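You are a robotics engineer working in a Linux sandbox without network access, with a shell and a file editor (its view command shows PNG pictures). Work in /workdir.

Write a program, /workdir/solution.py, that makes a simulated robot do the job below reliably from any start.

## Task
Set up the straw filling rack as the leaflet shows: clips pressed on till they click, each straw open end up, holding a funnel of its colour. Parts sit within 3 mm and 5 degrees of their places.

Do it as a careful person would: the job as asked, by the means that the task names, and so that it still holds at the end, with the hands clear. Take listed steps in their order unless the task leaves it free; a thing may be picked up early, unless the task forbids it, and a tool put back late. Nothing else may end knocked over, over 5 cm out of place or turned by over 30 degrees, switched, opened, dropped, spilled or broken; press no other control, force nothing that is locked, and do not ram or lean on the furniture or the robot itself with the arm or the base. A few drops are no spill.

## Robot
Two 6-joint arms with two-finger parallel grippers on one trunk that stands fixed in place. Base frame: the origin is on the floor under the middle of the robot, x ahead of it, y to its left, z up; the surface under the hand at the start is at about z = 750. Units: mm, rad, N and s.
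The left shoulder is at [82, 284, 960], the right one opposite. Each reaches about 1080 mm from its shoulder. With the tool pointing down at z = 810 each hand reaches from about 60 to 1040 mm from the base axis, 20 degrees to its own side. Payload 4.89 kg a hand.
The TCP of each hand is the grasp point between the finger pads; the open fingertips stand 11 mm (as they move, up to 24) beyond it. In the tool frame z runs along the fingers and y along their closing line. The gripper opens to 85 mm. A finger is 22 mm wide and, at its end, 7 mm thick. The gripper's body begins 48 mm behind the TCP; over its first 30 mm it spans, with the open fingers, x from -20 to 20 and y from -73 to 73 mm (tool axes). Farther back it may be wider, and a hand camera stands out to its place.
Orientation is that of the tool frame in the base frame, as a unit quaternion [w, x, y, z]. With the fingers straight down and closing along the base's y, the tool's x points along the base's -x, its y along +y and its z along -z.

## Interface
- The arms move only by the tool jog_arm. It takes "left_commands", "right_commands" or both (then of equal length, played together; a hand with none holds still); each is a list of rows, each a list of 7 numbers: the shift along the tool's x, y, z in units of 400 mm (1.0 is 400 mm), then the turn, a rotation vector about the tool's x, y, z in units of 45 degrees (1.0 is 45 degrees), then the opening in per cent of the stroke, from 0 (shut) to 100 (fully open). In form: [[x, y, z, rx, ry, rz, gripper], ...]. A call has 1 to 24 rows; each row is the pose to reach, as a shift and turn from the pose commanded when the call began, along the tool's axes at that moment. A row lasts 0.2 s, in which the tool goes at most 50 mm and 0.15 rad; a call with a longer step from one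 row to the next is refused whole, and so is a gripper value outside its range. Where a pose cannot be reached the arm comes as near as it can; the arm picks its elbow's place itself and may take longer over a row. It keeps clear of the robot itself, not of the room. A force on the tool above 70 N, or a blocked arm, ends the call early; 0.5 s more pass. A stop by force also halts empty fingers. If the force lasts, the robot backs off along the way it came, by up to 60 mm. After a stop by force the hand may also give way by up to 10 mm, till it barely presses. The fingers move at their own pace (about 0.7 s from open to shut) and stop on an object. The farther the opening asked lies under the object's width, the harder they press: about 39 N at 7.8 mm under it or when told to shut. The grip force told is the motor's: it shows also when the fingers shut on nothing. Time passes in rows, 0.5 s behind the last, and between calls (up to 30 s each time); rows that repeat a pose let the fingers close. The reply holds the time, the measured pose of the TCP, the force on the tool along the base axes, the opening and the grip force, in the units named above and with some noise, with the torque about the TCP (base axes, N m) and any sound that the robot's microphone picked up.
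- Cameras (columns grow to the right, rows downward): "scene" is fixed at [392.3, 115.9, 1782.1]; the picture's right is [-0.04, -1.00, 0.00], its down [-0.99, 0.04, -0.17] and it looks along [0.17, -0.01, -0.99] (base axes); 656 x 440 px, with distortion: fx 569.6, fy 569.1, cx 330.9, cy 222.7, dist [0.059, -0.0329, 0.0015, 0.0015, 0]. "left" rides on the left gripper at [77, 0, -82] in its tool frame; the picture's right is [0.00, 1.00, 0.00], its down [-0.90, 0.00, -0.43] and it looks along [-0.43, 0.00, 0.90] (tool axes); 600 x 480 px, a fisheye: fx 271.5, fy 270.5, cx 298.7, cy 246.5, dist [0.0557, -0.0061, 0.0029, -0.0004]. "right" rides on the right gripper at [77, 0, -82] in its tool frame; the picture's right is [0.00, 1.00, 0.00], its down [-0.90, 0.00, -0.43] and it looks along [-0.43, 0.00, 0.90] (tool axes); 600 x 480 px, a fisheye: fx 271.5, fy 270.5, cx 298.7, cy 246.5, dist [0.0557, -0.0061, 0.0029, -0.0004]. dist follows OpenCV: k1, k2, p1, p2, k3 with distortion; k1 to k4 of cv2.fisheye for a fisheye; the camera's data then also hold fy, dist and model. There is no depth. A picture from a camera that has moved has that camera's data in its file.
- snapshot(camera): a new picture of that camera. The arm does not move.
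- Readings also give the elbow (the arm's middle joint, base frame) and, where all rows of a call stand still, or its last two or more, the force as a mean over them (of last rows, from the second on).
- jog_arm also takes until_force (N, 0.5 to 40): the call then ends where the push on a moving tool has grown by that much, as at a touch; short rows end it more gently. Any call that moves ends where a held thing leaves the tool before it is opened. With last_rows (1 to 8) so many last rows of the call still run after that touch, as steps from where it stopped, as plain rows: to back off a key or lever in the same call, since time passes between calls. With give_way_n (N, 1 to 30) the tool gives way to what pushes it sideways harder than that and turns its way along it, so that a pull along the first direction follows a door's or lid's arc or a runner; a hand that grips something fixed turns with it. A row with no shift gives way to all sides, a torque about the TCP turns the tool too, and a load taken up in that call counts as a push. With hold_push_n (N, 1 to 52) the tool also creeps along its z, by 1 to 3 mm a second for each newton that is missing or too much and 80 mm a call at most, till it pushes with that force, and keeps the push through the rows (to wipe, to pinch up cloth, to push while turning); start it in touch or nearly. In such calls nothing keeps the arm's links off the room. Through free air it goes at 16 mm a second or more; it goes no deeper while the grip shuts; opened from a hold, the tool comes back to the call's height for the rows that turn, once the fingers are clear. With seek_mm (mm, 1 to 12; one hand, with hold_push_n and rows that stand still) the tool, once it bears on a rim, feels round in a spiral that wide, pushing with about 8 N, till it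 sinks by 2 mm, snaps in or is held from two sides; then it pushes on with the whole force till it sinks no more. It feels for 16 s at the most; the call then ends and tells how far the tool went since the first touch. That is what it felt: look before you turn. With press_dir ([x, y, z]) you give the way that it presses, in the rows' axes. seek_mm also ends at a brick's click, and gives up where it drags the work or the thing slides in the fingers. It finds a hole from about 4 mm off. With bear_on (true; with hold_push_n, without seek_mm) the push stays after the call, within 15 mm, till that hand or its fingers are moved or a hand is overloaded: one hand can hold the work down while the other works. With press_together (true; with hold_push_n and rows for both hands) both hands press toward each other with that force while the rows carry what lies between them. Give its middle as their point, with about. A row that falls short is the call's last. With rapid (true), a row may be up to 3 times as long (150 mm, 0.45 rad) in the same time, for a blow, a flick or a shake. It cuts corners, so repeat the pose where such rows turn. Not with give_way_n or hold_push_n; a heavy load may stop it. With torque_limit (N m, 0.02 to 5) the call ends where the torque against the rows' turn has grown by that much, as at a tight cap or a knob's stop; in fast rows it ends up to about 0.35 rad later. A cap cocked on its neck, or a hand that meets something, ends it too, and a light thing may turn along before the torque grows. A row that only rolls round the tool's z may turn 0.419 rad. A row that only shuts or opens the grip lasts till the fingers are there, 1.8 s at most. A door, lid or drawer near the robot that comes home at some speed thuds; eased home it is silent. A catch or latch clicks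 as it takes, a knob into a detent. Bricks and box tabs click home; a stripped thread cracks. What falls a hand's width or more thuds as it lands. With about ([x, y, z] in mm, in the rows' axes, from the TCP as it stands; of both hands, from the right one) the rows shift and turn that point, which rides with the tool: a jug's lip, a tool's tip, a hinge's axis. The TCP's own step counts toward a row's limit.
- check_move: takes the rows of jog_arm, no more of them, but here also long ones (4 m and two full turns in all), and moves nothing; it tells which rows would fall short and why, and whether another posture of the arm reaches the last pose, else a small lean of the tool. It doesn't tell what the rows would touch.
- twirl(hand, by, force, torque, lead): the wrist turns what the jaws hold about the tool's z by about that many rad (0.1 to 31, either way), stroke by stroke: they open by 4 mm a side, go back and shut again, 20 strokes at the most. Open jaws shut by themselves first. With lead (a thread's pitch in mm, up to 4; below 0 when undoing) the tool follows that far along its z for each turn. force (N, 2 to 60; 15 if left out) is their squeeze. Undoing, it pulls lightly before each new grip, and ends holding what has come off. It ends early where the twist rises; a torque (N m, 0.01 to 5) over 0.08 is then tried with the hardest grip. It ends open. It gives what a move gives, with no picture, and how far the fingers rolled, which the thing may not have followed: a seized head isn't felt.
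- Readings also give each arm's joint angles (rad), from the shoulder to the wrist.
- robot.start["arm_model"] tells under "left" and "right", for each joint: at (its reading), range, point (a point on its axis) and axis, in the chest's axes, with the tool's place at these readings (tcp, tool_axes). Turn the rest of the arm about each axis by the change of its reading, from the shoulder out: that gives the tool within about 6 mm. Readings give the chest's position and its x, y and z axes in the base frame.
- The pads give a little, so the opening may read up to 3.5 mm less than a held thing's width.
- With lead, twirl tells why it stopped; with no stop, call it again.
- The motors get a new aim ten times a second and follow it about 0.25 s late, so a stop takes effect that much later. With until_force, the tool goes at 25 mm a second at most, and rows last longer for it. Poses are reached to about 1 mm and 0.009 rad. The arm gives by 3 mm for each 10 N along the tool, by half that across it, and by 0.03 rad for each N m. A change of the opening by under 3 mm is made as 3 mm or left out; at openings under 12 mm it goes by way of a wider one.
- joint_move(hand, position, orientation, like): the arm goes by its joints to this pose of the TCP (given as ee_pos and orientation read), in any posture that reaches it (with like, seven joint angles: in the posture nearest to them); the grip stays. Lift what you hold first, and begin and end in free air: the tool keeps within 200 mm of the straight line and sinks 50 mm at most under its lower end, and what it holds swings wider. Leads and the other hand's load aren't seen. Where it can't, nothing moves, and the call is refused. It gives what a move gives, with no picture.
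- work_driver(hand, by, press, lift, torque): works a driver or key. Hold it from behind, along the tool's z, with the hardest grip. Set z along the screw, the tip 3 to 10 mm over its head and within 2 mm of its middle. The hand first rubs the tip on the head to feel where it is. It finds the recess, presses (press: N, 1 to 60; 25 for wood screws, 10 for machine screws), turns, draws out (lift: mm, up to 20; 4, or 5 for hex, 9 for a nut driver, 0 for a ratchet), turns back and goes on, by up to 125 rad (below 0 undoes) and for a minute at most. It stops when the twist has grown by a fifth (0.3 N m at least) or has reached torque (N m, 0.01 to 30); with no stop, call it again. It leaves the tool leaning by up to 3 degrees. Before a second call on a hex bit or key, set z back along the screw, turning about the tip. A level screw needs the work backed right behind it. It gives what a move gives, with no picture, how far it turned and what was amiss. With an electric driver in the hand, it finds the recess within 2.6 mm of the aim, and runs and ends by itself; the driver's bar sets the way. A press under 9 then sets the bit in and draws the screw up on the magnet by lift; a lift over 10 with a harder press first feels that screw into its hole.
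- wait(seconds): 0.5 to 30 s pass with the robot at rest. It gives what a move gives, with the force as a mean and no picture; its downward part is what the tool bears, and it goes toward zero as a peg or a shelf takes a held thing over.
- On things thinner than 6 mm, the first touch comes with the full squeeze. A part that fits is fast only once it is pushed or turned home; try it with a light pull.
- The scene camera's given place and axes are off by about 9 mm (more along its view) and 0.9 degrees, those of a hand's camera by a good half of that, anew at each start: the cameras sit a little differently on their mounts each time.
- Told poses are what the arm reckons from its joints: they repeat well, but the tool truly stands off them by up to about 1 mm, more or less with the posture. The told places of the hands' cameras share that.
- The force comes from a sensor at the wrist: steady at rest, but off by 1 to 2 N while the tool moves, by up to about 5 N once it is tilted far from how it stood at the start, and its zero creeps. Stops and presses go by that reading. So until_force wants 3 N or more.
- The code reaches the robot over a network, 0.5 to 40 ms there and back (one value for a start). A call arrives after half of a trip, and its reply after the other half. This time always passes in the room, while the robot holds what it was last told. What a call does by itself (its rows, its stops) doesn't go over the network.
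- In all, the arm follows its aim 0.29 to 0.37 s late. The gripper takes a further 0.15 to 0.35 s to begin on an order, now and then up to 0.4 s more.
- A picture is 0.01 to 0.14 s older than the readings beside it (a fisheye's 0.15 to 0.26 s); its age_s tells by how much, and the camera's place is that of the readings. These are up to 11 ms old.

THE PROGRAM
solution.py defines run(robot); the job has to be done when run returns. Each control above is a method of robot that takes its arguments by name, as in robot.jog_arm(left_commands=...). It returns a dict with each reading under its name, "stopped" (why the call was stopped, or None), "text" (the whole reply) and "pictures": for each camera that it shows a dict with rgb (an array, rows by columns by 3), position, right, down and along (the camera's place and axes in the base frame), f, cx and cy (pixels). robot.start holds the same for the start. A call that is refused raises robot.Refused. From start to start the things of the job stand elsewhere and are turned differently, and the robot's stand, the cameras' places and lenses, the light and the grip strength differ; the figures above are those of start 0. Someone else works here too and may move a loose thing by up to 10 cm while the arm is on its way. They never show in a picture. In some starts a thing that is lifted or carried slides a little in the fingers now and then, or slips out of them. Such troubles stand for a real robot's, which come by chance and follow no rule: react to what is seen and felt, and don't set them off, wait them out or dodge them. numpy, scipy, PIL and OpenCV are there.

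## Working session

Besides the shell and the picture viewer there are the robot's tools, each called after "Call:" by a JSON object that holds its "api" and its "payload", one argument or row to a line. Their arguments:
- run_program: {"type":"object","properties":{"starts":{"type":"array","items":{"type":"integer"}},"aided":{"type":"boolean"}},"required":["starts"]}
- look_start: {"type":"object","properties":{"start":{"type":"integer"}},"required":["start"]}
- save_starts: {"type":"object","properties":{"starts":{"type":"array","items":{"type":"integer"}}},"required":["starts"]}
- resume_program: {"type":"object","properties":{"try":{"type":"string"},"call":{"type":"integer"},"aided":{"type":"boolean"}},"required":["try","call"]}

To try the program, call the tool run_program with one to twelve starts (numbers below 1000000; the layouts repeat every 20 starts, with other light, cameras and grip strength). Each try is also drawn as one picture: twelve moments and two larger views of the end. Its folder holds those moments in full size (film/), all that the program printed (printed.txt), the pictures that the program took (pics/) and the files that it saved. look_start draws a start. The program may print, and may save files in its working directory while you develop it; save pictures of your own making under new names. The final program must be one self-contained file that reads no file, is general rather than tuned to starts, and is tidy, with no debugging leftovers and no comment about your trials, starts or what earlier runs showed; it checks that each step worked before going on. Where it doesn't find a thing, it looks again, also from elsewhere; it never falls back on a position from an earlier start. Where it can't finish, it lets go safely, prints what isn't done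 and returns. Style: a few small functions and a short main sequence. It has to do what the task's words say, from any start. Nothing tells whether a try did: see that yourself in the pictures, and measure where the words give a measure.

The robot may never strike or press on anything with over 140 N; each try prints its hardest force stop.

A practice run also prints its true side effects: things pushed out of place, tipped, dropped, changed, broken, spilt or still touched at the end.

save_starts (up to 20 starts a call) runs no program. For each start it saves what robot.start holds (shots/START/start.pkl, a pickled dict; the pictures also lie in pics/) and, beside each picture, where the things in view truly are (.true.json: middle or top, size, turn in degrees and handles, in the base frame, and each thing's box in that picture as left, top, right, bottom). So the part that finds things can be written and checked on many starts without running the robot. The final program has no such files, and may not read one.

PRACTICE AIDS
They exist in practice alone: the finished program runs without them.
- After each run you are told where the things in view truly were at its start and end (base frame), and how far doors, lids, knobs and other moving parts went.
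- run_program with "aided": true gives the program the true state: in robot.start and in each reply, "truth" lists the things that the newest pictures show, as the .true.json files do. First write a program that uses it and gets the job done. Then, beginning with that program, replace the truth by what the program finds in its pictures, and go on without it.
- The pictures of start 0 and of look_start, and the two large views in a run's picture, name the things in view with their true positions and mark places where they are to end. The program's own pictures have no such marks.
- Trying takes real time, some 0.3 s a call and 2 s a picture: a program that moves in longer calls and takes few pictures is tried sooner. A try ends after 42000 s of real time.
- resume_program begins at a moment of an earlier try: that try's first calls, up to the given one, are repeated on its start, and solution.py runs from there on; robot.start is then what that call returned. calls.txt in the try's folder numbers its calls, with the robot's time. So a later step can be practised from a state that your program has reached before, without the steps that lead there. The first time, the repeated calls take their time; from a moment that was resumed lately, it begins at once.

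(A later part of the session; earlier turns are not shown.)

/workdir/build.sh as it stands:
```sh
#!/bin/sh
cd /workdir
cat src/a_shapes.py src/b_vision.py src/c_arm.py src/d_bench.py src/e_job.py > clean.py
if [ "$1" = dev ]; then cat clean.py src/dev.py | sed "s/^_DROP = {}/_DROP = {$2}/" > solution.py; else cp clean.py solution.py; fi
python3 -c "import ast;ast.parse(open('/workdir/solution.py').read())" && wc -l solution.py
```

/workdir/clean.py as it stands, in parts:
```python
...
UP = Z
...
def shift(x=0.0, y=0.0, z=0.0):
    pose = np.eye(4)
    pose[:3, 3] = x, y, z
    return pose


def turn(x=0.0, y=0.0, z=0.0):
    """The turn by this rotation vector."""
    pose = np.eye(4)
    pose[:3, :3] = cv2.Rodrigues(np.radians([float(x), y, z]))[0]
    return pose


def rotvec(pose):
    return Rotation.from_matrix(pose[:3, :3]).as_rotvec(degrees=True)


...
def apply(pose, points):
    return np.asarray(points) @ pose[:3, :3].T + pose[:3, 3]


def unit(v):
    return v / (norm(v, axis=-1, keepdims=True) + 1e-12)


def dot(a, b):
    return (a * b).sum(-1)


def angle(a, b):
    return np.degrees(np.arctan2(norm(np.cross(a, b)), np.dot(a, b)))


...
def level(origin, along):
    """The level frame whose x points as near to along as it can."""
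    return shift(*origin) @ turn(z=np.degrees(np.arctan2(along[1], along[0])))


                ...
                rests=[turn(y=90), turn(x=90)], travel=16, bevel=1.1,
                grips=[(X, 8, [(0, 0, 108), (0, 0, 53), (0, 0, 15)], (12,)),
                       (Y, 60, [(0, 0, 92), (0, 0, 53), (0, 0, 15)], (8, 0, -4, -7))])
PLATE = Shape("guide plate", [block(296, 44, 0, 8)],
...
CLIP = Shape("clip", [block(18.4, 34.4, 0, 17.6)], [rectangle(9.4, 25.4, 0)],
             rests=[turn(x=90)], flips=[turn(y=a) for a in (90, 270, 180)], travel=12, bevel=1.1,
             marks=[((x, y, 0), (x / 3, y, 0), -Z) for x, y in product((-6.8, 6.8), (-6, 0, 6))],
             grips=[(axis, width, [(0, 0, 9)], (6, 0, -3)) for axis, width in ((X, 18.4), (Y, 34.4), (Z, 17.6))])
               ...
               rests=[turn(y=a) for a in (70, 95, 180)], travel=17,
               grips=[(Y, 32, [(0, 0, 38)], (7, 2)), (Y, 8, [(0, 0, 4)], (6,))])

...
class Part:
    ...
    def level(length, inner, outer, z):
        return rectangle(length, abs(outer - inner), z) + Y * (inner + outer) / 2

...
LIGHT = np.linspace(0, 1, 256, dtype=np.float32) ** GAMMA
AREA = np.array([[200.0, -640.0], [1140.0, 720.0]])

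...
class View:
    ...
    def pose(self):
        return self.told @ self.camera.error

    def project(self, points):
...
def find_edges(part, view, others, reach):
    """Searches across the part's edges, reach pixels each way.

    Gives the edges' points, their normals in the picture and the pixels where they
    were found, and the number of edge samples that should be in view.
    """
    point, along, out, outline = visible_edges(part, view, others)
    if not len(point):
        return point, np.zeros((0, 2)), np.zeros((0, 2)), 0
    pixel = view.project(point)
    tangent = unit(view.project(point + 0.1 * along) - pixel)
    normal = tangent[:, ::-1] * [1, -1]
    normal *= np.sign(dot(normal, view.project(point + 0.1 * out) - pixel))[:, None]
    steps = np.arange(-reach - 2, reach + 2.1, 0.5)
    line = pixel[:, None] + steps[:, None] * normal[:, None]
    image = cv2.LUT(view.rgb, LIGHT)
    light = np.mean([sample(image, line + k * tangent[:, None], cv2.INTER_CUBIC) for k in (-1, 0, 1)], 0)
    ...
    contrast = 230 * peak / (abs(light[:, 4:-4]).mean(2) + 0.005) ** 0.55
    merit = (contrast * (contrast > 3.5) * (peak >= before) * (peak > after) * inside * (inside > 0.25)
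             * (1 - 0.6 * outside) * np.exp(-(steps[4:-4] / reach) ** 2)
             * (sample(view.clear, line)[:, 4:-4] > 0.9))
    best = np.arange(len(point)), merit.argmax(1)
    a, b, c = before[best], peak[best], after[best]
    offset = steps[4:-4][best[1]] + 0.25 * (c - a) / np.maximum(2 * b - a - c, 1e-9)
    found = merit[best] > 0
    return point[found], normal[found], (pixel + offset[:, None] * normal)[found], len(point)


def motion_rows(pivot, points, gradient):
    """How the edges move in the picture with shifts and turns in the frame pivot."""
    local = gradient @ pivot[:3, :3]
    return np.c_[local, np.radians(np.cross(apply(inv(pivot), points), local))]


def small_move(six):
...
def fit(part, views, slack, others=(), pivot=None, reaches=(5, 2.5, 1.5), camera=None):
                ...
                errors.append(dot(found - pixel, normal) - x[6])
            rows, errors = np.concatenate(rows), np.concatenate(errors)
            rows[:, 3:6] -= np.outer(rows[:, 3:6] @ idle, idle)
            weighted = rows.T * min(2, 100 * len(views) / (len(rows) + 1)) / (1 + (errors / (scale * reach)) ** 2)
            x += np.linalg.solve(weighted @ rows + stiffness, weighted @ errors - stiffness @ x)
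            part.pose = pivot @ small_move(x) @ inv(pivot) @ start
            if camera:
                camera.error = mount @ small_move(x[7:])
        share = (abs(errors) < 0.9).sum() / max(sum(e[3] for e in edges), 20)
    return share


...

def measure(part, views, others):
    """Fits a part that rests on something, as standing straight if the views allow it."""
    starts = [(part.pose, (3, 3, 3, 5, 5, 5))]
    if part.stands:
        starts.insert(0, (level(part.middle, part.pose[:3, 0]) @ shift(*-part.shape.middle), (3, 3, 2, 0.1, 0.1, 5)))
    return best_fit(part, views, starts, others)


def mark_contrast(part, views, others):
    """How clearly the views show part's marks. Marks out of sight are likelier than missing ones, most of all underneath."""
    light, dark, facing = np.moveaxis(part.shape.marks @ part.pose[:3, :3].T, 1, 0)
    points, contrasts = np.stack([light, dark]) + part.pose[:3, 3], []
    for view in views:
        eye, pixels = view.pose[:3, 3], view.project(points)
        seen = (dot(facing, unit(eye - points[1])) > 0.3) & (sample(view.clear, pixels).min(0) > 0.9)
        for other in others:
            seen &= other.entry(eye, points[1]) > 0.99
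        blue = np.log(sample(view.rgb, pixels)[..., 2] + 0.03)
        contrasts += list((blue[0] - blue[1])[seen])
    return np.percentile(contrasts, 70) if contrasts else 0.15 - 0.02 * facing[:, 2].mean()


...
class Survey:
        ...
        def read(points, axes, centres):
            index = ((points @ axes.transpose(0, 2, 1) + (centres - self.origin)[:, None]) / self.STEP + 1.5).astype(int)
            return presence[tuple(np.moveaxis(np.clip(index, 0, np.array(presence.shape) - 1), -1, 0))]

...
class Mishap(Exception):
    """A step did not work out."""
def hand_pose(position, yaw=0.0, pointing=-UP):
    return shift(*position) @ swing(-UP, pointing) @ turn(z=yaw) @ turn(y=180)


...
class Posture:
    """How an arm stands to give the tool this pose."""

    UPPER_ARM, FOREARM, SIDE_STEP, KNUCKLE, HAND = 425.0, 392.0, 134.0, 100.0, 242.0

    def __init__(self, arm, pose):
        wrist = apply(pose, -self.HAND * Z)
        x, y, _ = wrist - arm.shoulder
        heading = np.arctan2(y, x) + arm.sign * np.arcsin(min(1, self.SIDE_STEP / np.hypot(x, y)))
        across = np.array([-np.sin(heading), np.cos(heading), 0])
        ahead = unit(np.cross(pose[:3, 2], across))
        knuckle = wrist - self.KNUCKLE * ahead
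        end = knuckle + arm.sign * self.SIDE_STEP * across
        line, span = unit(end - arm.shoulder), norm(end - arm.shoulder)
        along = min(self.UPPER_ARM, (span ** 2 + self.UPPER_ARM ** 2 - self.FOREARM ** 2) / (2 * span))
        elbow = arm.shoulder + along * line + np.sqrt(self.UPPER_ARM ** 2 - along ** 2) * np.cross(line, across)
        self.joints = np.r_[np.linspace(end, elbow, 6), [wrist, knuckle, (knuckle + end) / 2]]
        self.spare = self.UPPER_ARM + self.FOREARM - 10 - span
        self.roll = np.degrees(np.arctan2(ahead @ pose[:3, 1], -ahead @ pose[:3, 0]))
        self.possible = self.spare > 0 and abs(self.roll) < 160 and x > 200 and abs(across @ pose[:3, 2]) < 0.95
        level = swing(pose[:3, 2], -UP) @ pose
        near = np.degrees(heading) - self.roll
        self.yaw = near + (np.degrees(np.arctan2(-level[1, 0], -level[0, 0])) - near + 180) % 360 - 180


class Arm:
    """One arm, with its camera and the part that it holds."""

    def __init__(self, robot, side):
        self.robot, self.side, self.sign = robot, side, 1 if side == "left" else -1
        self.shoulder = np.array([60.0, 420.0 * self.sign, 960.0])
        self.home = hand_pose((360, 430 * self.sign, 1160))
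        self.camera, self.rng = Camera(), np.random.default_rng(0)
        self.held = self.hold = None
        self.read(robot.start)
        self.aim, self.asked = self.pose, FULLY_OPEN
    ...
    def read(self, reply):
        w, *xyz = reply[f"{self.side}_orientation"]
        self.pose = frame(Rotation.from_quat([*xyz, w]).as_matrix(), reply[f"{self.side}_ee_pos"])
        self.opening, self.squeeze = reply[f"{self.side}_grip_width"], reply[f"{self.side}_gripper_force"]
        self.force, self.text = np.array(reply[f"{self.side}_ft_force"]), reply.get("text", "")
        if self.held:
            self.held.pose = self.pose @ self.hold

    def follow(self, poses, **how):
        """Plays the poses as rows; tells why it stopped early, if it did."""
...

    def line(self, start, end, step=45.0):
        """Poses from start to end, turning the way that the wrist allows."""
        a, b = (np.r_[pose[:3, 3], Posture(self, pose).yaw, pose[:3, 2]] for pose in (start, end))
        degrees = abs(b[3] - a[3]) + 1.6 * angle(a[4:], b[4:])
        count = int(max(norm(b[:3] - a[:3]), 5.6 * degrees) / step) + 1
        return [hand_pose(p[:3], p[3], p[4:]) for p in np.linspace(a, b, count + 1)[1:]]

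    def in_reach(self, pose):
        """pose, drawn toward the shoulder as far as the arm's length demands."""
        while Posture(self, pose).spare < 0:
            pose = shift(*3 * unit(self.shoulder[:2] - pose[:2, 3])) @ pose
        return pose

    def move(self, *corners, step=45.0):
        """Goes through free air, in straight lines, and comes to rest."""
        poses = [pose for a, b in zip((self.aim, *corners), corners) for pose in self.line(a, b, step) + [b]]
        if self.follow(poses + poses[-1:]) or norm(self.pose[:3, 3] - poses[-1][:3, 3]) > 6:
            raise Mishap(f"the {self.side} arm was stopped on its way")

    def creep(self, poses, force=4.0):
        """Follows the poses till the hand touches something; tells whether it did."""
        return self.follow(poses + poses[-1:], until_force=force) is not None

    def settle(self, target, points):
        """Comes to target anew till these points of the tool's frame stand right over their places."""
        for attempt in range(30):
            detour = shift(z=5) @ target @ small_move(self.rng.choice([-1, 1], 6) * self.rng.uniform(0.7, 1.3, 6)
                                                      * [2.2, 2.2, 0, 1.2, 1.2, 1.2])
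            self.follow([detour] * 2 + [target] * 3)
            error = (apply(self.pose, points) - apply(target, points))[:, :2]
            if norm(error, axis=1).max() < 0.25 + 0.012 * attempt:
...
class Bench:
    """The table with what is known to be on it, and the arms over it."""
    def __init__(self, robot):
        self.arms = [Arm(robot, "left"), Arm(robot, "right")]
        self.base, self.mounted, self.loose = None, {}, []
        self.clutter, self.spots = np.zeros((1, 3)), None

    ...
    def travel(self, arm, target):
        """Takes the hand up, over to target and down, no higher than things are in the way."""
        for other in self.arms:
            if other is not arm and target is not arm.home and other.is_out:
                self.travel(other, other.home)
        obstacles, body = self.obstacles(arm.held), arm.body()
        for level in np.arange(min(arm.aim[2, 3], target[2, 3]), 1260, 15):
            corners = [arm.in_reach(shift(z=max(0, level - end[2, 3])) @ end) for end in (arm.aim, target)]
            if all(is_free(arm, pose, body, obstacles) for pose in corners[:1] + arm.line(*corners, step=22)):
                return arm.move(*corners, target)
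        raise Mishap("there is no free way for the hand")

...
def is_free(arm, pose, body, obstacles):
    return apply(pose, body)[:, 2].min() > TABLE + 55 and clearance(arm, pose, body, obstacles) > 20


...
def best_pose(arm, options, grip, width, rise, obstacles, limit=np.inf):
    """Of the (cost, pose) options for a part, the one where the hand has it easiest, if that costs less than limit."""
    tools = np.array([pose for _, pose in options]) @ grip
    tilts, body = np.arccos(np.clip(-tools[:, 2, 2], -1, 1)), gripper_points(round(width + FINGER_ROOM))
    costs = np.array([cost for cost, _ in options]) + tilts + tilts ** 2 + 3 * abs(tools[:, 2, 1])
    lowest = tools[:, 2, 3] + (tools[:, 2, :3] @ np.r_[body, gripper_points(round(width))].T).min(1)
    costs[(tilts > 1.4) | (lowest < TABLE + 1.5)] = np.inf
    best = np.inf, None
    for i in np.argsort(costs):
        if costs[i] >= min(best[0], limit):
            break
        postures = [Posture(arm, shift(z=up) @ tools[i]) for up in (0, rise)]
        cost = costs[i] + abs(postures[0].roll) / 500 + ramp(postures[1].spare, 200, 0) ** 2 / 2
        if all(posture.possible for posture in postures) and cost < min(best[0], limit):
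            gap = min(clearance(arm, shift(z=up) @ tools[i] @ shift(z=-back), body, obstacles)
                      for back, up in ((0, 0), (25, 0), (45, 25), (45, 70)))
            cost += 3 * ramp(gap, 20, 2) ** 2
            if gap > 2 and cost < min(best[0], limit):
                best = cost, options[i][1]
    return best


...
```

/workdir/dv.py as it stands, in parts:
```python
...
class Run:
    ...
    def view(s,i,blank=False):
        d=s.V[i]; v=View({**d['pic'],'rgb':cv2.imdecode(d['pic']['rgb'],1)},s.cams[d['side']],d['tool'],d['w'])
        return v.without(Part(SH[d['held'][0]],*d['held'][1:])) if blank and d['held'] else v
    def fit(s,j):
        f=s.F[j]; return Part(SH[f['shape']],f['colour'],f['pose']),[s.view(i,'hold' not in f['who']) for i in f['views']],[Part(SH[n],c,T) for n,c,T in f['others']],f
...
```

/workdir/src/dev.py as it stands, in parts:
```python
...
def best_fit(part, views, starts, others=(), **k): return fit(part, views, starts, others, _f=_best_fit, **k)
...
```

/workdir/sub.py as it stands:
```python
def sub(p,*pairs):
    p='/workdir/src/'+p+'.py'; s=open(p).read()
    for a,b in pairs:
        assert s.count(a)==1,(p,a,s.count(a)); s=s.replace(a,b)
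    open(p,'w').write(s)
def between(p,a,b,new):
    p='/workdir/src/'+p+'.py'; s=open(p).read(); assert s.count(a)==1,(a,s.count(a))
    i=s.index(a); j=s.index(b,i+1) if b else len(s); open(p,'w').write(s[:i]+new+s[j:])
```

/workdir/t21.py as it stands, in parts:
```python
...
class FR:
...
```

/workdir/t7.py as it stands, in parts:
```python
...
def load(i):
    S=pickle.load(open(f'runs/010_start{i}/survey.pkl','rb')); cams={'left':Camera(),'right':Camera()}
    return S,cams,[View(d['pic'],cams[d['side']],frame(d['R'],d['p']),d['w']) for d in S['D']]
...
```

```bash
cd /workdir && cat src/dev.py sub.py st.py lg.py sm.py t24.py t26.py; ls runs
```

```text
# ================= development instrumentation =================
import pickle as _pk, time as _tm, traceback as _tb, sys as _sys
np.set_printoptions(precision=2, suppress=True, linewidth=200)
_L = open("log.txt", "w"); _V = []; _S = []; _F = []; _N = [0]; _T0 = _tm.time(); _B = []; _TR = [None]
def log(*a): print(f"[{_N[0]} {_tm.time()-_T0:.0f}s]", *a, file=_L, flush=True)
def desc(p): return f"{p.colour} {p.shape.name} {p.middle.round(2)} yaw {np.degrees(np.arctan2(p.pose[1,0],p.pose[0,0])):.2f} tilt {angle(p.pose[:3,2],UP):.2f}"
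def six(T): return np.r_[T[:3,3], rotvec(T)]
_DROP = {}
_ARMED = [None]; _STEP = [None]; _DROPPED = set(); _FAILED = set(); _RNG = None
class _Robot:
    def __init__(s, r): s.r = r; s.start = r.start; s.Refused = r.Refused
    def __getattr__(s, n):
        def call(**k):
            _N[0] += 1
            key = next((a for a in k if "commands" in a), None); drop = _ARMED[0] is not None and key and len(k) == 1
            if drop:
                i = int(_ARMED[0] * (len(k[key]) - 1)); _ARMED[0] = None
                k[key] = k[key][:i] + [row[:6] + [min(100, row[6] + 22)] for row in (k[key][i:] + k[key][-1:] * 3)[:3]]
            r = getattr(s.r, n)(**k)
            if drop: r = {**r, "stopped": "injected", "text": r["text"] + "\nINJECTED left the tool"}
            if r.get("truth"): _TR[0] = r["truth"]
            if n != "snapshot":
                side = "left" if "left_commands" in k else "right"
                extra = [l for l in r["text"].split("\n") if not l.startswith(("left", "right", "time", "chest")) and l.strip()]
                if len(k) > 1 or r["stopped"] or extra: log("  jog", side, {a: b for a, b in k.items() if "commands" not in a and a != "press_dir"}, "t", r["time"], r[side+"_ee_pos"], "F", r[side+"_ft_force"], "M", r[side+"_torque"], "w", r[side+"_grip_width"], r[side+"_gripper_force"], " / ".join(extra)[:330])
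            return r
        return call
_look = Arm.look
def look(self):
    v = _look(self); v.lens["n"] = len(_V); _V.append(dict(pic={**v.lens, "rgb": cv2.imencode(".png", v.lens["rgb"])[1]}, side=self.side, tool=v.tool, w=v.opening, call=_N[0], truth=_TR[0], held=self.held and (self.held.shape.name, self.held.colour, self.held.pose))); return v
Arm.look = look
_fit = fit
_best_fit = best_fit
def best_fit(part, views, starts, others=(), **k): return fit(part, views, starts, others, _f=_best_fit, **k)
def fit(part, views, slack, others=(), *a, _f=_fit, **k):
    fr = _sys._getframe(1 if _f is _fit else 2); who = fr.f_code.co_name; before = part.pose
    if who == 'measure': who = fr.f_back.f_code.co_name
    r = _f(part, views, slack, others, *a, **k); part.share = r
    if who not in ("find", "best_fit"):
        piv = k.get("pivot"); piv = shift(*apply(before, part.shape.middle)) if piv is None else piv
        log(f" fit#{len(_F)}", who, [v.lens["n"] for v in views], f"{r:.2f}", desc(part), "d", six(inv(piv) @ part.pose @ inv(before) @ piv))
        _F.append(dict(shape=part.shape.name, colour=part.colour, before=before, pose=part.pose, views=[v.lens["n"] for v in views], slack=slack, k={a: b for a, b in k.items() if a != "camera"}, others=[(o.shape.name, o.colour, o.pose) for o in others if o is not part], who=who))
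    return r
def _wrap(name, after):
    f = globals()[name]
    def g(*a, **k):
        r = f(*a, **k); after(r, *a); return r
    globals()[name] = g
_pick = pick
def pick(b, part, p):
    log("PLAN", f"{p.arm.side} {desc(part)} cost {p.cost:.2f} w {p.width} tip {apply(p.grip, Z*fingertip(p.width)).round()} lean {np.degrees(np.arctan2(p.grip[2,0], -p.grip[2,2])):.0f} tilts {[round(angle((q@p.grip)[:3,2],-UP)) for q in (p.start,p.goal)]}")
    _pick(b, part, p)
    if _DROP and _RNG.random() < _DROP.get(part.shape.name, 0) and _STEP[0] not in _DROPPED:
        _DROPPED.add(_STEP[0]); _ARMED[0] = _RNG.uniform(0.1, 1)
_wrap("mark_contrast", lambda r, p, *a: log("MARK", p, f"tilt {angle(p.pose[:3,2],UP):.0f}", round(float(r), 2)))
_complete = complete
def complete(b, step):
    _STEP[0] = step
    if _DROP and step.shape is FUNNEL and not any(s.shape is STRAW and s.x == step.x for s in b.mounted) or step in _FAILED: return True
    if _complete(b, step): return True
    log("MISHAP GIVEUP"); _FAILED.add(step); free_hands(b); return bool(_DROP) and step.shape in (CLIP, STRAW, FUNNEL)
_wrap("slide_in", lambda h, arm, *a: log("SLIDE left", round(h, 2)))
_wrap("misplacement", lambda r, b, s, p: log("PLACED", s, s.x, np.round(r, 2), six(inv(b.base.pose @ shift(s.x, 0, s.z)) @ p.pose)[:3]))
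_stock = Bench.take_stock
def take_stock(self, views):
    _stock(self, views)
    _S.append(dict(views=[v.lens["n"] for v in views], rack=[(p.shape.name, p.colour, p.pose) for p in self.rack], steps=[LEAFLET.index(s) for s in self.mounted], loose=[(p.shape.name, p.colour, p.pose) for p in self.loose], clutter=self.clutter.astype(np.float16), spots=self.spots, call=_N[0]))
    for p in self.loose: log("STOCK", desc(p), round(getattr(p, "share", 0), 2))
Bench.take_stock = take_stock
_binit = Bench.__init__
def binit(self, r): _binit(self, r); _B.append(self)
Bench.__init__ = binit
_minit = Mishap.__init__
def minit(self, *a): _minit(self, *a); log("MISHAP", *a)
Mishap.__init__ = minit
_run = run
def run(robot):
    global _RNG
    _RNG = np.random.default_rng(int(abs(sum(robot.start["left_ee_pos"])) * 10))
    try: _run(_Robot(robot))
    except Exception: log(_tb.format_exc()); print(_tb.format_exc().splitlines()[-1])
    import resource; log("END", resource.getrusage(resource.RUSAGE_SELF).ru_maxrss // 1000, "MB")
    _pk.dump(dict(V=_V, F=_F, S=_S, cams={a.side: (a.camera.error, a.camera.wood) for a in _B[0].arms}, clutter=_B[0].clutter.astype(np.float32)), open("dev.pkl", "wb"))
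def sub(p,*pairs):
    p='/workdir/src/'+p+'.py'; s=open(p).read()
    for a,b in pairs:
        assert s.count(a)==1,(p,a,s.count(a)); s=s.replace(a,b)
    open(p,'w').write(s)
def between(p,a,b,new):
    p='/workdir/src/'+p+'.py'; s=open(p).read(); assert s.count(a)==1,(a,s.count(a))
    i=s.index(a); j=s.index(b,i+1) if b else len(s); open(p,'w').write(s[:i]+new+s[j:])
from t21 import *
def bench_at(R,call):
    S=[s for s in R.D['S'] if s['call']<=call][-1]; b=Bench(FR); P=lambda t:Part(SH[t[0]],t[1],t[2])
    b.base=P(S['rack'][0]); b.mounted={LEAFLET[i]:P(t) for i,t in zip(S['steps'],S['rack'][1:])}; b.loose=[P(t) for t in S['loose']]
    b.clutter=S['clutter'].astype(float); b.spots=S['spots']; b.S=S
    for a in b.arms: a.camera=R.cams[a.side]
    return b
def pst(a,T):
    p=Posture(a,T); return f"p {T[:3,3].round()} z {T[:3,2].round(2)} camup {T[2,0]:.1f} ok {p.possible} spare {p.spare:.0f} roll {p.roll:.0f} wrist {p.joints[6].round()} knuckle {p.joints[7].round()} end {p.joints[0].round()}"
import sys,re,glob
d=sorted(glob.glob(f'runs/{int(sys.argv[1].split("_")[0]):03d}_start{sys.argv[1].split("_")[1] if "_" in sys.argv[1] else "*"}'))
a,b=(list(map(int,sys.argv[2].split('-')))+[10**9])[:2] if len(sys.argv)>2 else (0,10**9)
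pat=sys.argv[3] if len(sys.argv)>3 else '.'
for dd in d:
  if len(d)>1: print('==',dd)
  for l in open(dd+'/log.txt'):
    m=re.match(r'\[(\d+) \d+s\]',l)
    if not m or not a<=int(m[1])<=b or not re.search(pat,l): continue
    l=re.sub(r'(left|right) joints allow.*?\]( / )?','',l.strip())
    if re.search(r'jog \w+ \{\} .* w [\d.]+ [\d.]+ *$',l): continue
    l=re.sub(r'stopped in row (\d+) \(\w+ hand\): the force on the tool changed by as much as was asked.*?(/|$)',r'TOUCH\1 ',l)
    l=re.sub(r' M \[.*?\]','',l); l=re.sub(r' t [\d.]+','',l); l=re.sub(r' \d+s\]',']',l,count=1)
    l=l.replace("'until_force': ",'u').replace('white ','').replace('measure_','').replace(', ',',').replace('jog left','L').replace('jog right','R')
    print(re.sub(r' +',' ',l).replace('[ ','[')[:330])
# one line per try: hops / worst placement / low shares / mishaps
import sys,glob,re
for d in sorted(glob.glob(f'runs/{int(sys.argv[1]):03d}_start*')):
    out=[];n=0;low=[]
    for l in open(d+'/log.txt'):
        c=l.split()[0][1:]
        if 'SLIDE' in l: n+=1
        m=re.search(r'PLACED \w+ (?:well |guide )?(\w+) \S+ \[ *([\d.]+) +([\d.]+)',l)
        if m: out.append(f"{m[1][0].upper()}{float(m[2]):.1f}/{float(m[3]):.0f}"+(f"x{n}" if n>1 else '')); n=0
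        if 'MISHAP' in l: out.append(f"<{c}:{l.split('MISHAP')[1].strip()[:60]}>")
        m=re.search(r'fit#(\d+) (\w+) \[.*?\] ([\d.]+) \w+ (?:well |guide )?(\w+)',l)
        if m and float(m[3])<float(sys.argv[2] if len(sys.argv)>2 else .45): low.append(f"#{m[1]}{m[2].replace('measure_','')[:5]}-{m[4]}{m[3][1:]}")
    print(d[5:],' '.join(out),'\n   LOW',' '.join(low))
from dv import *
def cross(part,view):
    point,normal,found,_=find_edges(part,view,(),1.5)
    P,A,O,_=visible_edges(part,view,()); t=unit(view.project(P+.1*A)-view.project(P))
    if not len(point): return 0,1
    return ((abs(dot(found-view.project(point),normal))<1.1)*normal[:,1]**2).sum(),(t[:,0]**2).sum()
from collections import defaultdict
G=defaultdict(list)
for name in sys.argv[1:]:
  R=Run(name)
  for j,f in enumerate(R.F):
    if f['who']=='pick': n=0
    if 'hold' not in f['who']: continue
    n+=1
    if n>3: continue
    p,(v,),o,_=R.fit(j); piv=v.tool@shift(z=15)
    if n==1:
        p.pose=f['before']; fit(p,[v],(.4,.3,.5,.15,.3,.2),pivot=piv,reaches=(5,2.5,1.5)); hold=inv(v.tool)@p.pose
    p.pose=v.tool@hold; c,N=cross(p,v); best=(0,)
    for sunk,sw in product((0,5),(0,-6,6)):
        q=replace(p,pose=shift(z=-sunk)@piv@turn(y=sw)@inv(piv)@p.pose); fit(q,[v],(1.5,.3,4,.3,5,.3),pivot=piv,reaches=(9,5,2.5,1.5))
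        T=inv(piv)@q.pose@inv(p.pose)@piv; cc=cross(q,v)[0]
        if cc>best[0]+.05*N: best=(cc,np.r_[T[[0,2],3],rotvec(T)[1]].round(1))
    G[f['shape']].append((c/N,(best[0]-c)/N))
    if (best[0]-c)/N>.14 or c/N<.4: print(name,j,f['shape'],n,f"N {N:.0f} now {c/N:.2f} best {best[0]/N:.2f}",best[1:])
for k,v in G.items(): print(k,len(v),np.percentile(v,[10,50,90],axis=0).T.ravel())
from st import *
import re
b=Bench(FR); O=pickle.load(open('runs/018_start0/probe.pkl','rb')); A={a.side:a for a in b.arms}
def feats(a,T):
    p=Posture(a,T); J=p.joints; e=J[5]-a.shoulder; h=unit((J[6]-a.shoulder)[:2])
    j2=np.degrees(np.arctan2(np.sign(e[:2]@h)*norm(e[:2]),e[2]))
    pts=np.r_[J,[apply(T,(0,0,-150))]]
    return np.array([807-p.spare,j2,norm(pts[:,:2],axis=1).min(),pts[[0,6,7]][:,0].min(),J[6][0],p.roll])
ok=[];bad=[]
for side,P,r in O:
    t=r['text']; m=re.search(r'\(row (\d+): (.*?);',t); n=int(m[1])-1 if m else 24
    ok+=[feats(A[side],T) for T in P[:n]]
    if m: bad.append((m[2][:32].replace('the arm would ',''),feats(A[side],P[n]).round(),Posture(A[side],P[n]).possible,P[n][:3,2].round(1)*[1,A[side].sign,1]))
from collections import defaultdict
G=defaultdict(list)
for x in bad: G[x[0]].append(x)
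for k,v in G.items():
    print(k,len(v)); F=np.array([x[1] for x in v])
    if 'joint' in k and len(v)>6: print('  ',F.min(0),F.max(0))
    else:
        for x in v: print('  ',*x[1:])
print(np.min(ok,0))
002_start6
003_start0
004_start0
005_start0
006_start0
007_start0
008_start0
010_start1
010_start10
010_start11
010_start12
010_start15
010_start18
010_start2
011_start10
012_start0
013_start0
013_start1
014_start1
015_start0
015_start1
016_start20
016_start22
016_start23
016_start24
017_start21
017_start24
017_start25
018_start0
```

```bash
cd /workdir && cat t21.py dv.py; ./build.sh dev; python3 t26.py
```

```text
from dv import *
import time,resource
class FR:
    start={f'{s}_{k}':v for s,y in (('left',430),('right',-430)) for k,v in dict(orientation=[0,0,1,0],ee_pos=[360,y,1160],grip_width=85,gripper_force=0,ft_force=[0,0,0]).items()}
def pdesc(p): return p.arm and f"{p.arm.side} cost {p.cost:.2f} w {p.width} tip {apply(p.grip, Z*fingertip(p.width)).round()} lean {np.degrees(np.arctan2(p.grip[2,0], -p.grip[2,2])):.0f} tilts {[round(angle((q@p.grip)[:3,2],-UP)) for q in (p.start,p.goal)]} goal tilt {angle(p.goal[:3,2],UP):.0f}"
if __name__=='__main__':
    R=Run('16_22'); b=Bench(FR); b.base=R.fit(1)[0]; t=time.time()
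    b.take_stock([R.view(i) for i in range(22)]); print(time.time()-t,len(b.loose),resource.getrusage(0).ru_maxrss//1000)
    for step in LEAFLET:
        t=time.time(); seats=spun(step.shape,b.seat(step)[0])
        pl=[(choose(b,p,seats),p) for p in b.loose if p.shape is step.shape and p.colour==step.colour]; p,part=min(pl,key=lambda a:a[0].cost)
        print(step,pdesc(p),'%.0fs'%(time.time()-t))
        if step.x in (0,132,95):
          for rest in [*step.shape.rests[1:],*step.shape.flips[1:]]:
            T=turn(z=35)@frame(rest[:3,:3],0*Z); q=Part(step.shape,step.colour,shift(480,-250,750-apply(T,step.shape.corners)[:,2].min())@T); t=time.time()
            p=choose(b,q,seats); print('    tilt %.0f'%angle(T[:3,2],UP),pdesc(p) or 'VIA '+str(pdesc(choose(b,q,resting_places(b,q)))),'%.0fs'%(time.time()-t))
        b.loose.remove(part); part.pose=b.seat(step)[0]; b.mounted[step]=part
    print(b.free_spot(part))
import pickle,sys,glob
exec(''.join(open(f'/workdir/src/{n}.py').read() for n in ('a_shapes','b_vision','c_arm','d_bench','e_job')))
np.set_printoptions(precision=2,suppress=True,linewidth=170)
SH={s.name:s for s in (BASE,BAR,PLATE,UPRIGHT,CLIP,STRAW,FUNNEL)}
class Run:
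    def __init__(s,name):
        n,_,st=name.partition('_'); s.dir=glob.glob(f'/workdir/runs/{int(n):03d}_start{st or "*"}')[0]
        s.D=pickle.load(open(s.dir+'/dev.pkl','rb')); s.cams={}; s.F=s.D['F']; s.V=s.D['V']
        for k,(e,w) in s.D['cams'].items(): c=s.cams[k]=Camera(); c.error,c.wood=e,w
    def view(s,i,blank=False):
        d=s.V[i]; v=View({**d['pic'],'rgb':cv2.imdecode(d['pic']['rgb'],1)},s.cams[d['side']],d['tool'],d['w'])
        return v.without(Part(SH[d['held'][0]],*d['held'][1:])) if blank and d['held'] else v
    def fit(s,j):
        f=s.F[j]; return Part(SH[f['shape']],f['colour'],f['pose']),[s.view(i,'hold' not in f['who']) for i in f['views']],[Part(SH[n],c,T) for n,c,T in f['others']],f
def desc(p): return f"{p.colour} {p.shape.name} {p.middle.round(2)} yaw {np.degrees(np.arctan2(p.pose[1,0],p.pose[0,0])):.2f} tilt {angle(p.pose[:3,2],UP):.2f}"
def draw(view,parts,others=(),s=3,crop=True,pad=20,marks=True):
    im=cv2.resize(view.lens['rgb'][...,::-1],None,fx=s,fy=s,interpolation=cv2.INTER_CUBIC); U=[]
    cs,_=cv2.findContours((cv2.resize(view.clear,None,fx=s,fy=s)>127).astype(np.uint8),cv2.RETR_LIST,1)
    if marks: cv2.drawContours(im,cs,-1,(255,255,0),1)
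    for p in parts:
        o=[x for x in others if x is not p]
        u=view.project(visible_edges(p,view,o)[0]); U.append(view.project(apply(p.pose,p.shape.skin[::9])))
        for col,uu in (((255,0,255),u),((0,255,0),find_edges(p,view,o,1.5)[2])) if marks else ():
            for a in uu: cv2.circle(im,tuple(((a+.5)*s-.5).round().astype(int).tolist()),1,col,-1)
    if crop:
        U=np.concatenate(U); a=(np.clip(U.min(0)-pad,0,[560,440])*s).astype(int); b=(np.clip(U.max(0)+pad,40,600)*s).astype(int); im=im[a[1]:b[1],a[0]:b[0]]
    return np.ascontiguousarray(im[::-1,::-1])
def sheet(ims,name='/workdir/v/a.png',W=1600):
    rows=[[]]
    for i in ims:
        if rows[-1] and sum(j.shape[1]+3 for j in rows[-1])+i.shape[1]>W: rows.append([])
        rows[-1].append(i)
    rows=[np.hstack([np.pad(i,((0,3+max(j.shape[0] for j in r)-i.shape[0]),(0,3),(0,0))) for i in r]) for r in rows]
    w=max(r.shape[1] for r in rows); cv2.imwrite(name,np.vstack([np.pad(r,((0,0),(0,w-r.shape[1]),(0,0))) for r in rows]))
if __name__=='__main__':
    R=Run(sys.argv[1]); sc=float(sys.argv[2]); ims=[]
    for a in sys.argv[3:]:
        if a[0]=='v': ims.append(draw(R.view(int(a[1:])),[],s=sc,crop=False,marks=False)); continue
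        p,vs,o,f=R.fit(int(a.strip('r'))); ims+=[draw(v,[p],o,s=sc,marks='r' not in a) for v in vs]
    sheet(ims)
1373 solution.py
meet the robot's b 25
   [626.  39. 273. 268. 321.  47.] True [ 0.7  0.5 -0.5]
   [637.  46. 268. 270. 321. -83.] True [ 0.8  0.4 -0.4]
   [143. -34. 360. 130. 254. -72.] False [ 0.5  0.4 -0.8]
   [147. -23. 378. 157. 293. 145.] True [ 0.2  0.  -1. ]
   [516.  18. 455. 523. 601. 125.] True [-0.3  0.9 -0.4]
   [314. -53. 112.  76. 235.  49.] False [ 0.4 -0.3 -0.9]
   [139. -27. 313. 130. 286.  28.] True [ 0.6 -0.2 -0.8]
   [143. -22. 306. 128. 273. 130.] True [ 0.7  0.3 -0.6]
   [ 484.   52.  183.  174.  196. -140.] False [ 0.8 -0.4 -0.4]
   [176. -47. 113.  70. 216.  91.] False [ 0.6 -0.5 -0.6]
   [134. -45. 303. 101. 244.  49.] False [ 0.7 -0.1 -0.7]
   [143. -20. 316. 131. 294. -61.] True [ 0.3  0.1 -0.9]
   [146.   6. 460. 162. 321. 131.] True [ 0.7 -0.4 -0.6]
   [268.  53. 252. 181. 243. 115.] False [ 0.8  0.3 -0.6]
   [481.  28. 502. 531. 638. -55.] True [-0.   0.8 -0.5]
   [132. -46. 331. 105. 224. -50.] False [ 0.4  0.3 -0.9]
   [141. -15. 322. 111. 276.  34.] True [ 0.1  0.  -1. ]
   [178. -50. 144.  82. 236. -89.] False [ 0.5 -0.7 -0.5]
   [ 149.   -4.  410.  182.  297. -115.] True [ 0.8 -0.1 -0.6]
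   [146. -15. 345. 175. 269. 113.] True [ 0.5  0.3 -0.8]
   [671.  43. 285. 311. 359. -94.] True [ 0.6  0.7 -0.4]
   [258. -56. 306.  92. 251. -10.] False [ 0.4 -0.4 -0.8]
   [149.   9. 344. 200. 275.   3.] True [ 0.6  0.4 -0.7]
   [142.   2. 434. 136. 302. 111.] True [ 0.6 -0.3 -0.7]
   [227. -53. 197.  90. 257. -74.] False [ 0.4 -0.4 -0.8]
joint 6 at its end (1 is at the  27
   [ 165.  -15.  171.  162.  219. -158.] [721.  59. 669. 651. 769. 156.]
meet the other arm 3
   [554.  31. 195. 148. 181.  38.] False [ 0.6  0.6 -0.5]
   [741.  61. 233. 252. 284. 107.] True [ 0.3  0.7 -0.6]
   [549.  40. 214. 167. 209.  -5.] False [ 0.6  0.4 -0.7]
joint 4 at its end (1 is at the  1
   [231.  53. 407. 261. 296. 133.] True [ 0.9  0.3 -0.2]
[ 150.41  -54.09  106.53   71.85  163.28 -159.08]
```

```bash
cd /workdir && cat > t28.py <<'E'
from dv import *
ims=[]
for name in ('17_21','17_24','17_25'):
  R=Run(name); last=None
  for j,f in enumerate(R.F):
    if f['who']=='inspect' and f['shape']=='clip' and f['views']!=last:
      last=f['views']; p,vs,o,_=R.fit(j); out=[]
      for marks in ([((x, y, 0), (x / 3, y, 0), -Z) for x, y in product((-6.8, 6.8), (-6, 0, 6))],[((x, 15*s, 0), (x, 9*s, 0), -Z) for x, s in product((-2,0, 2), (-1,1))]):
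        CLIP.marks=np.array(marks)
        out.append(np.array([mark_contrast(replace(p,pose=p.pose@fl),vs,[]) for fl in CLIP.flips]))
      print(name,j,[round(angle((p.pose@fl)[:3,2],UP)) for fl in CLIP.flips],*out)
E
python3 t28.py; python3 -c "
import pickle,numpy as np
s=pickle.load(open('/workdir/shots/0/start.pkl','rb'))
print([ (j['range']) for j in s['arm_model']['left']['joints']] if 'joints' in s['arm_model']['left'] else s['arm_model']['left'].keys())"
```

```text
17_24 41 [0, 90, 90, 180] [ 0.17  0.32  0.15 -0.01] [ 0.17 -0.02  0.15 -0.01]
17_25 67 [0, 90, 90, 180] [0.17 0.18 0.29 0.  ] [ 0.17  0.03 -0.   -0.01]
17_25 79 [0, 90, 90, 180] [0.17 0.78 0.25 0.01] [ 0.17  0.59 -0.02 -0.01]
17_25 87 [0, 90, 90, 180] [0.17 0.75 0.26 0.01] [ 0.17  0.55  0.01 -0.01]
17_25 95 [0, 90, 90, 180] [0.17 0.74 0.2  0.01] [ 0.17  0.56 -0.01 -0.  ]
17_25 103 [0, 90, 90, 180] [ 0.17  0.33  0.26 -0.01] [ 0.17  0.09  0.02 -0.02]
17_25 113 [0, 90, 90, 180] [0.17 0.22 0.17 0.  ] [ 0.17 -0.01  0.03 -0.01]
17_25 117 [0, 90, 90, 180] [0.17 0.78 0.28 0.01] [ 0.17  0.57 -0.01 -0.01]
17_25 125 [0, 90, 90, 180] [0.17 0.15 0.22 0.  ] [ 0.17  0.04  0.01 -0.01]
17_25 137 [0, 90, 90, 180] [0.17 0.66 0.23 0.01] [ 0.17  0.45 -0.03 -0.01]
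17_25 146 [0, 90, 90, 180] [0.17 0.26 0.53 0.03] [ 0.17 -0.03  0.5  -0.01]
dict_keys(['at', 'range', 'point', 'axis', 'slides', 'tcp', 'tool_axes'])
```

```bash
cd /workdir && python3 -c "
import pickle,numpy as np
s=pickle.load(open('/workdir/shots/0/start.pkl','rb'))
for k in ('left','right'): print(np.degrees(s['arm_model'][k]['range']).round().tolist())"
cp -r src src_017
cat > e1.py <<'E'
from sub import *
sub('a_shapes',
 ("marks=[((x, y, 0), (x / 3, y, 0), -Z) for x, y in product((-6.8, 6.8), (-6, 0, 6))]","marks=[((x, 15 * side, 0), (x, 9 * side, 0), -Z) for x, side in product((-2, 0, 2), (-1, 1))]"),
 ("""grips=[(X, 8, [(0, 0, 108), (0, 0, 53), (0, 0, 15)], (12,)),
                       (Y, 60, [(0, 0, 92), (0, 0, 53), (0, 0, 15)], (8, 0, -4, -7))])""",
  """grips=[(Y, 60, [(0, 0, 92), (0, 0, 53), (0, 0, 15)], (8, 0, -4, -7)),
                       (X, 8, [(0, 0, 108), (0, 0, 53), (0, 0, 15)], (12,))])"""),
 ("(Y, 8, [(0, 0, 4)], (6,))","(Y, 8, [(0, 0, 4)], (6, 2))"))
sub('b_vision',
 ("were found, and the number of edge samples that should be in view.","were found, and the normals of all the edge samples that should be in view."),
 ("return point, np.zeros((0, 2)), np.zeros((0, 2)), 0","return point, *np.zeros((3, 0, 2))"),
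 ("[found], len(point)\n","""[found], normal


def crosswise_share(part, view):
    \"\"\"The share of part's edges that match view, counting those that run across the picture.\"\"\"
    point, normal, found, expected = find_edges(part, view, (), 1.5)
    matching = abs(dot(found - view.project(point), normal)) < 1.1
    return (normal[matching, 1] ** 2).sum() / max((expected[:, 1] ** 2).sum(), 3)
"""),
 ("max(sum(e[3] for e in edges), 20)","max(sum(len(e[3]) for e in edges), 20)"))
between('b_vision','def best_fit(','def mark_contrast','''def measure(part, views, others):
    """Fits a part that rests on something, as standing straight if the views allow it."""
    straight = replace(part, pose=level(part.middle, part.pose[:3, 0]) @ shift(*-part.shape.middle))
    others = [o for o in others if o is not part]
    as_straight = fit(straight, views, (3, 3, 2, 0.1, 0.1, 5), others, reaches=WIDE_SEARCH) if part.stands else -1
    share = fit(part, views, (3, 3, 3, 5, 5, 5), others, reaches=WIDE_SEARCH)
    if as_straight > share - 0.1:
        share, part.pose = as_straight, straight.pose
    return share


''')
sub('b_vision',("AREA = np","WIDE_SEARCH = (9, 5, 2.5, 1.5)\nAREA = np"))
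between('c_arm','        self.possible = ','\n\nclass Arm','''        self.folded = span < 175
        self.cramped = (x < 200 or norm(self.joints[:, :2], axis=1).min() < 200
                        or norm(self.joints[:, :2] - (82, -284 * arm.sign), axis=1).min() < 260)
        self.in_reach = self.spare > 0 and not self.folded and not self.cramped
        self.possible = self.in_reach and abs(self.roll) < self.ROLL and -0.95 < arm.sign * across @ pose[:3, 2] < 0.72
''')
sub('c_arm',("KNUCKLE, HAND = 425.0, 392.0, 134.0, 100.0, 242.0","KNUCKLE, HAND, ROLL = 425.0, 392.0, 134.0, 100.0, 242.0, 160.0"))
between('c_arm','    def line(','    def creep','''    def line(self, start, end, step=45.0):
        """Poses from start to end, with the wrist rolling evenly between them."""
        def spaced(count):
            poses = [(hand_pose(p[:3], 0, p[3:6]), p[6]) for p in np.linspace(*ends, count + 1)]
            return [pose @ turn(z=roll - Posture(self, pose).roll) for pose, roll in poses]

        ends = [np.r_[pose[:3, 3], pose[:3, 2], Posture(self, pose).roll] for pose in (start, end)]
        rough = spaced(10)
        length = 10 * max(max(norm(d[:3, 3]), 5.8 * norm(rotvec(d))) for d in inv(rough[:-1]) @ rough[1:])
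        return spaced(int(length / step) + 1)[1:]

    def within_reach(self, pose):
        """pose, drawn toward the middle of the arm's range as far as is needed."""
        way = unit((620, 300 * self.sign) - apply(pose, -Posture.HAND * Z)[:2])
        near = (shift(*distance * way) @ pose for distance in range(0, 400, 3))
        pose = next((p for p in near if Posture(self, p).in_reach), pose)
        roll = Posture(self, pose).roll
        return pose @ turn(z=np.clip(roll, -Posture.ROLL, Posture.ROLL) - roll)

    def move(self, *corners, step=45.0):
        """Goes through free air, in straight lines, and comes to rest; goes back if it falls short."""
        poses = [pose for a, b in zip((self.aim, *corners), corners) for pose in self.line(a, b, step) + [b]]
        if self.follow(poses + poses[-1:]):
            raise Mishap(f"the {self.side} arm was stopped on its way")
        if norm(self.pose[:3, 3] - poses[-1][:3, 3]) > 6:
            self.aim = poses[-1]
            self.follow(poses[::-1] + poses[:1] * 2)
            raise Mishap(f"the {self.side} arm fell short of its aim")

''')
import re
for n in ('d_bench','e_job'):
    s=open(f'src/{n}.py').read().replace('arm.in_reach(','arm.within_reach('); open(f'src/{n}.py','w').write(s)
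sub('d_bench',("""            if all(is_free(arm, pose, body, obstacles) for pose in corners[:1] + arm.line(*corners, step=22)):
""","""            way = corners[:1] + arm.line(*corners, step=22)
            if all(is_free(arm, pose, body, obstacles) and not Posture(arm, pose).folded for pose in way):
"""),
("self.clutter, self.spots = np.zeros((1, 3)), None","self.clutter, self.spots, self.failures = np.zeros((1, 3)), None, 0"))
sub('e_job',
("""        postures = [Posture(arm, shift(z=up) @ tools[i]) for up in (0, rise)]
""","""        postures = [Posture(arm, pose) for pose in (tools[i], shift(z=rise) @ tools[i], tools[i] @ shift(z=-45))]
"""))
E
python3 e1.py; sed -i 's/^_best_fit = best_fit$//; /^def best_fit/d' src/dev.py
cat > t29.py <<'E'
from st import *
b=Bench(FR); a=b.arms[0]
T=hand_pose((600,100,900),20,np.array([.3,.2,-1])); print(Posture(a,T).roll,Posture(a,T@turn(z=10)).roll)
U=hand_pose((500,400,1000),-100); L=a.line(T,U); print(len(L),abs(L[-1]-U).max(),max(norm(rotvec(inv(p)@q)) for p,q in zip([T]+L,L)))
E
python3 t29.py; python3 t26.py | grep -v False
```

```text
[[-170.0, 170.0], [-95.0, 112.0], [0.0, 0.0], [2.0, 164.0], [-66.0, 273.0], [-170.0, 170.0], [-175.0, 175.0]]
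[[-170.0, 170.0], [-95.0, 112.0], [0.0, 0.0], [2.0, 164.0], [-66.0, 273.0], [-170.0, 170.0], [-175.0, 175.0]]
-43.21518539786363 -33.21518539786363
18 1.4373044841049304e-16 7.355271267890008
meet the robot's b 25
joint 6 at its end (1 is at the  27
   [ 165.  -15.  171.  162.  219. -158.] [721.  59. 669. 651. 769. 156.]
meet the other arm 3
joint 4 at its end (1 is at the  1
   [231.  53. 407. 261. 296. 133.] True [ 0.9  0.3 -0.2]
[ 150.41  -54.09  106.53   71.85  163.28 -159.08]
```

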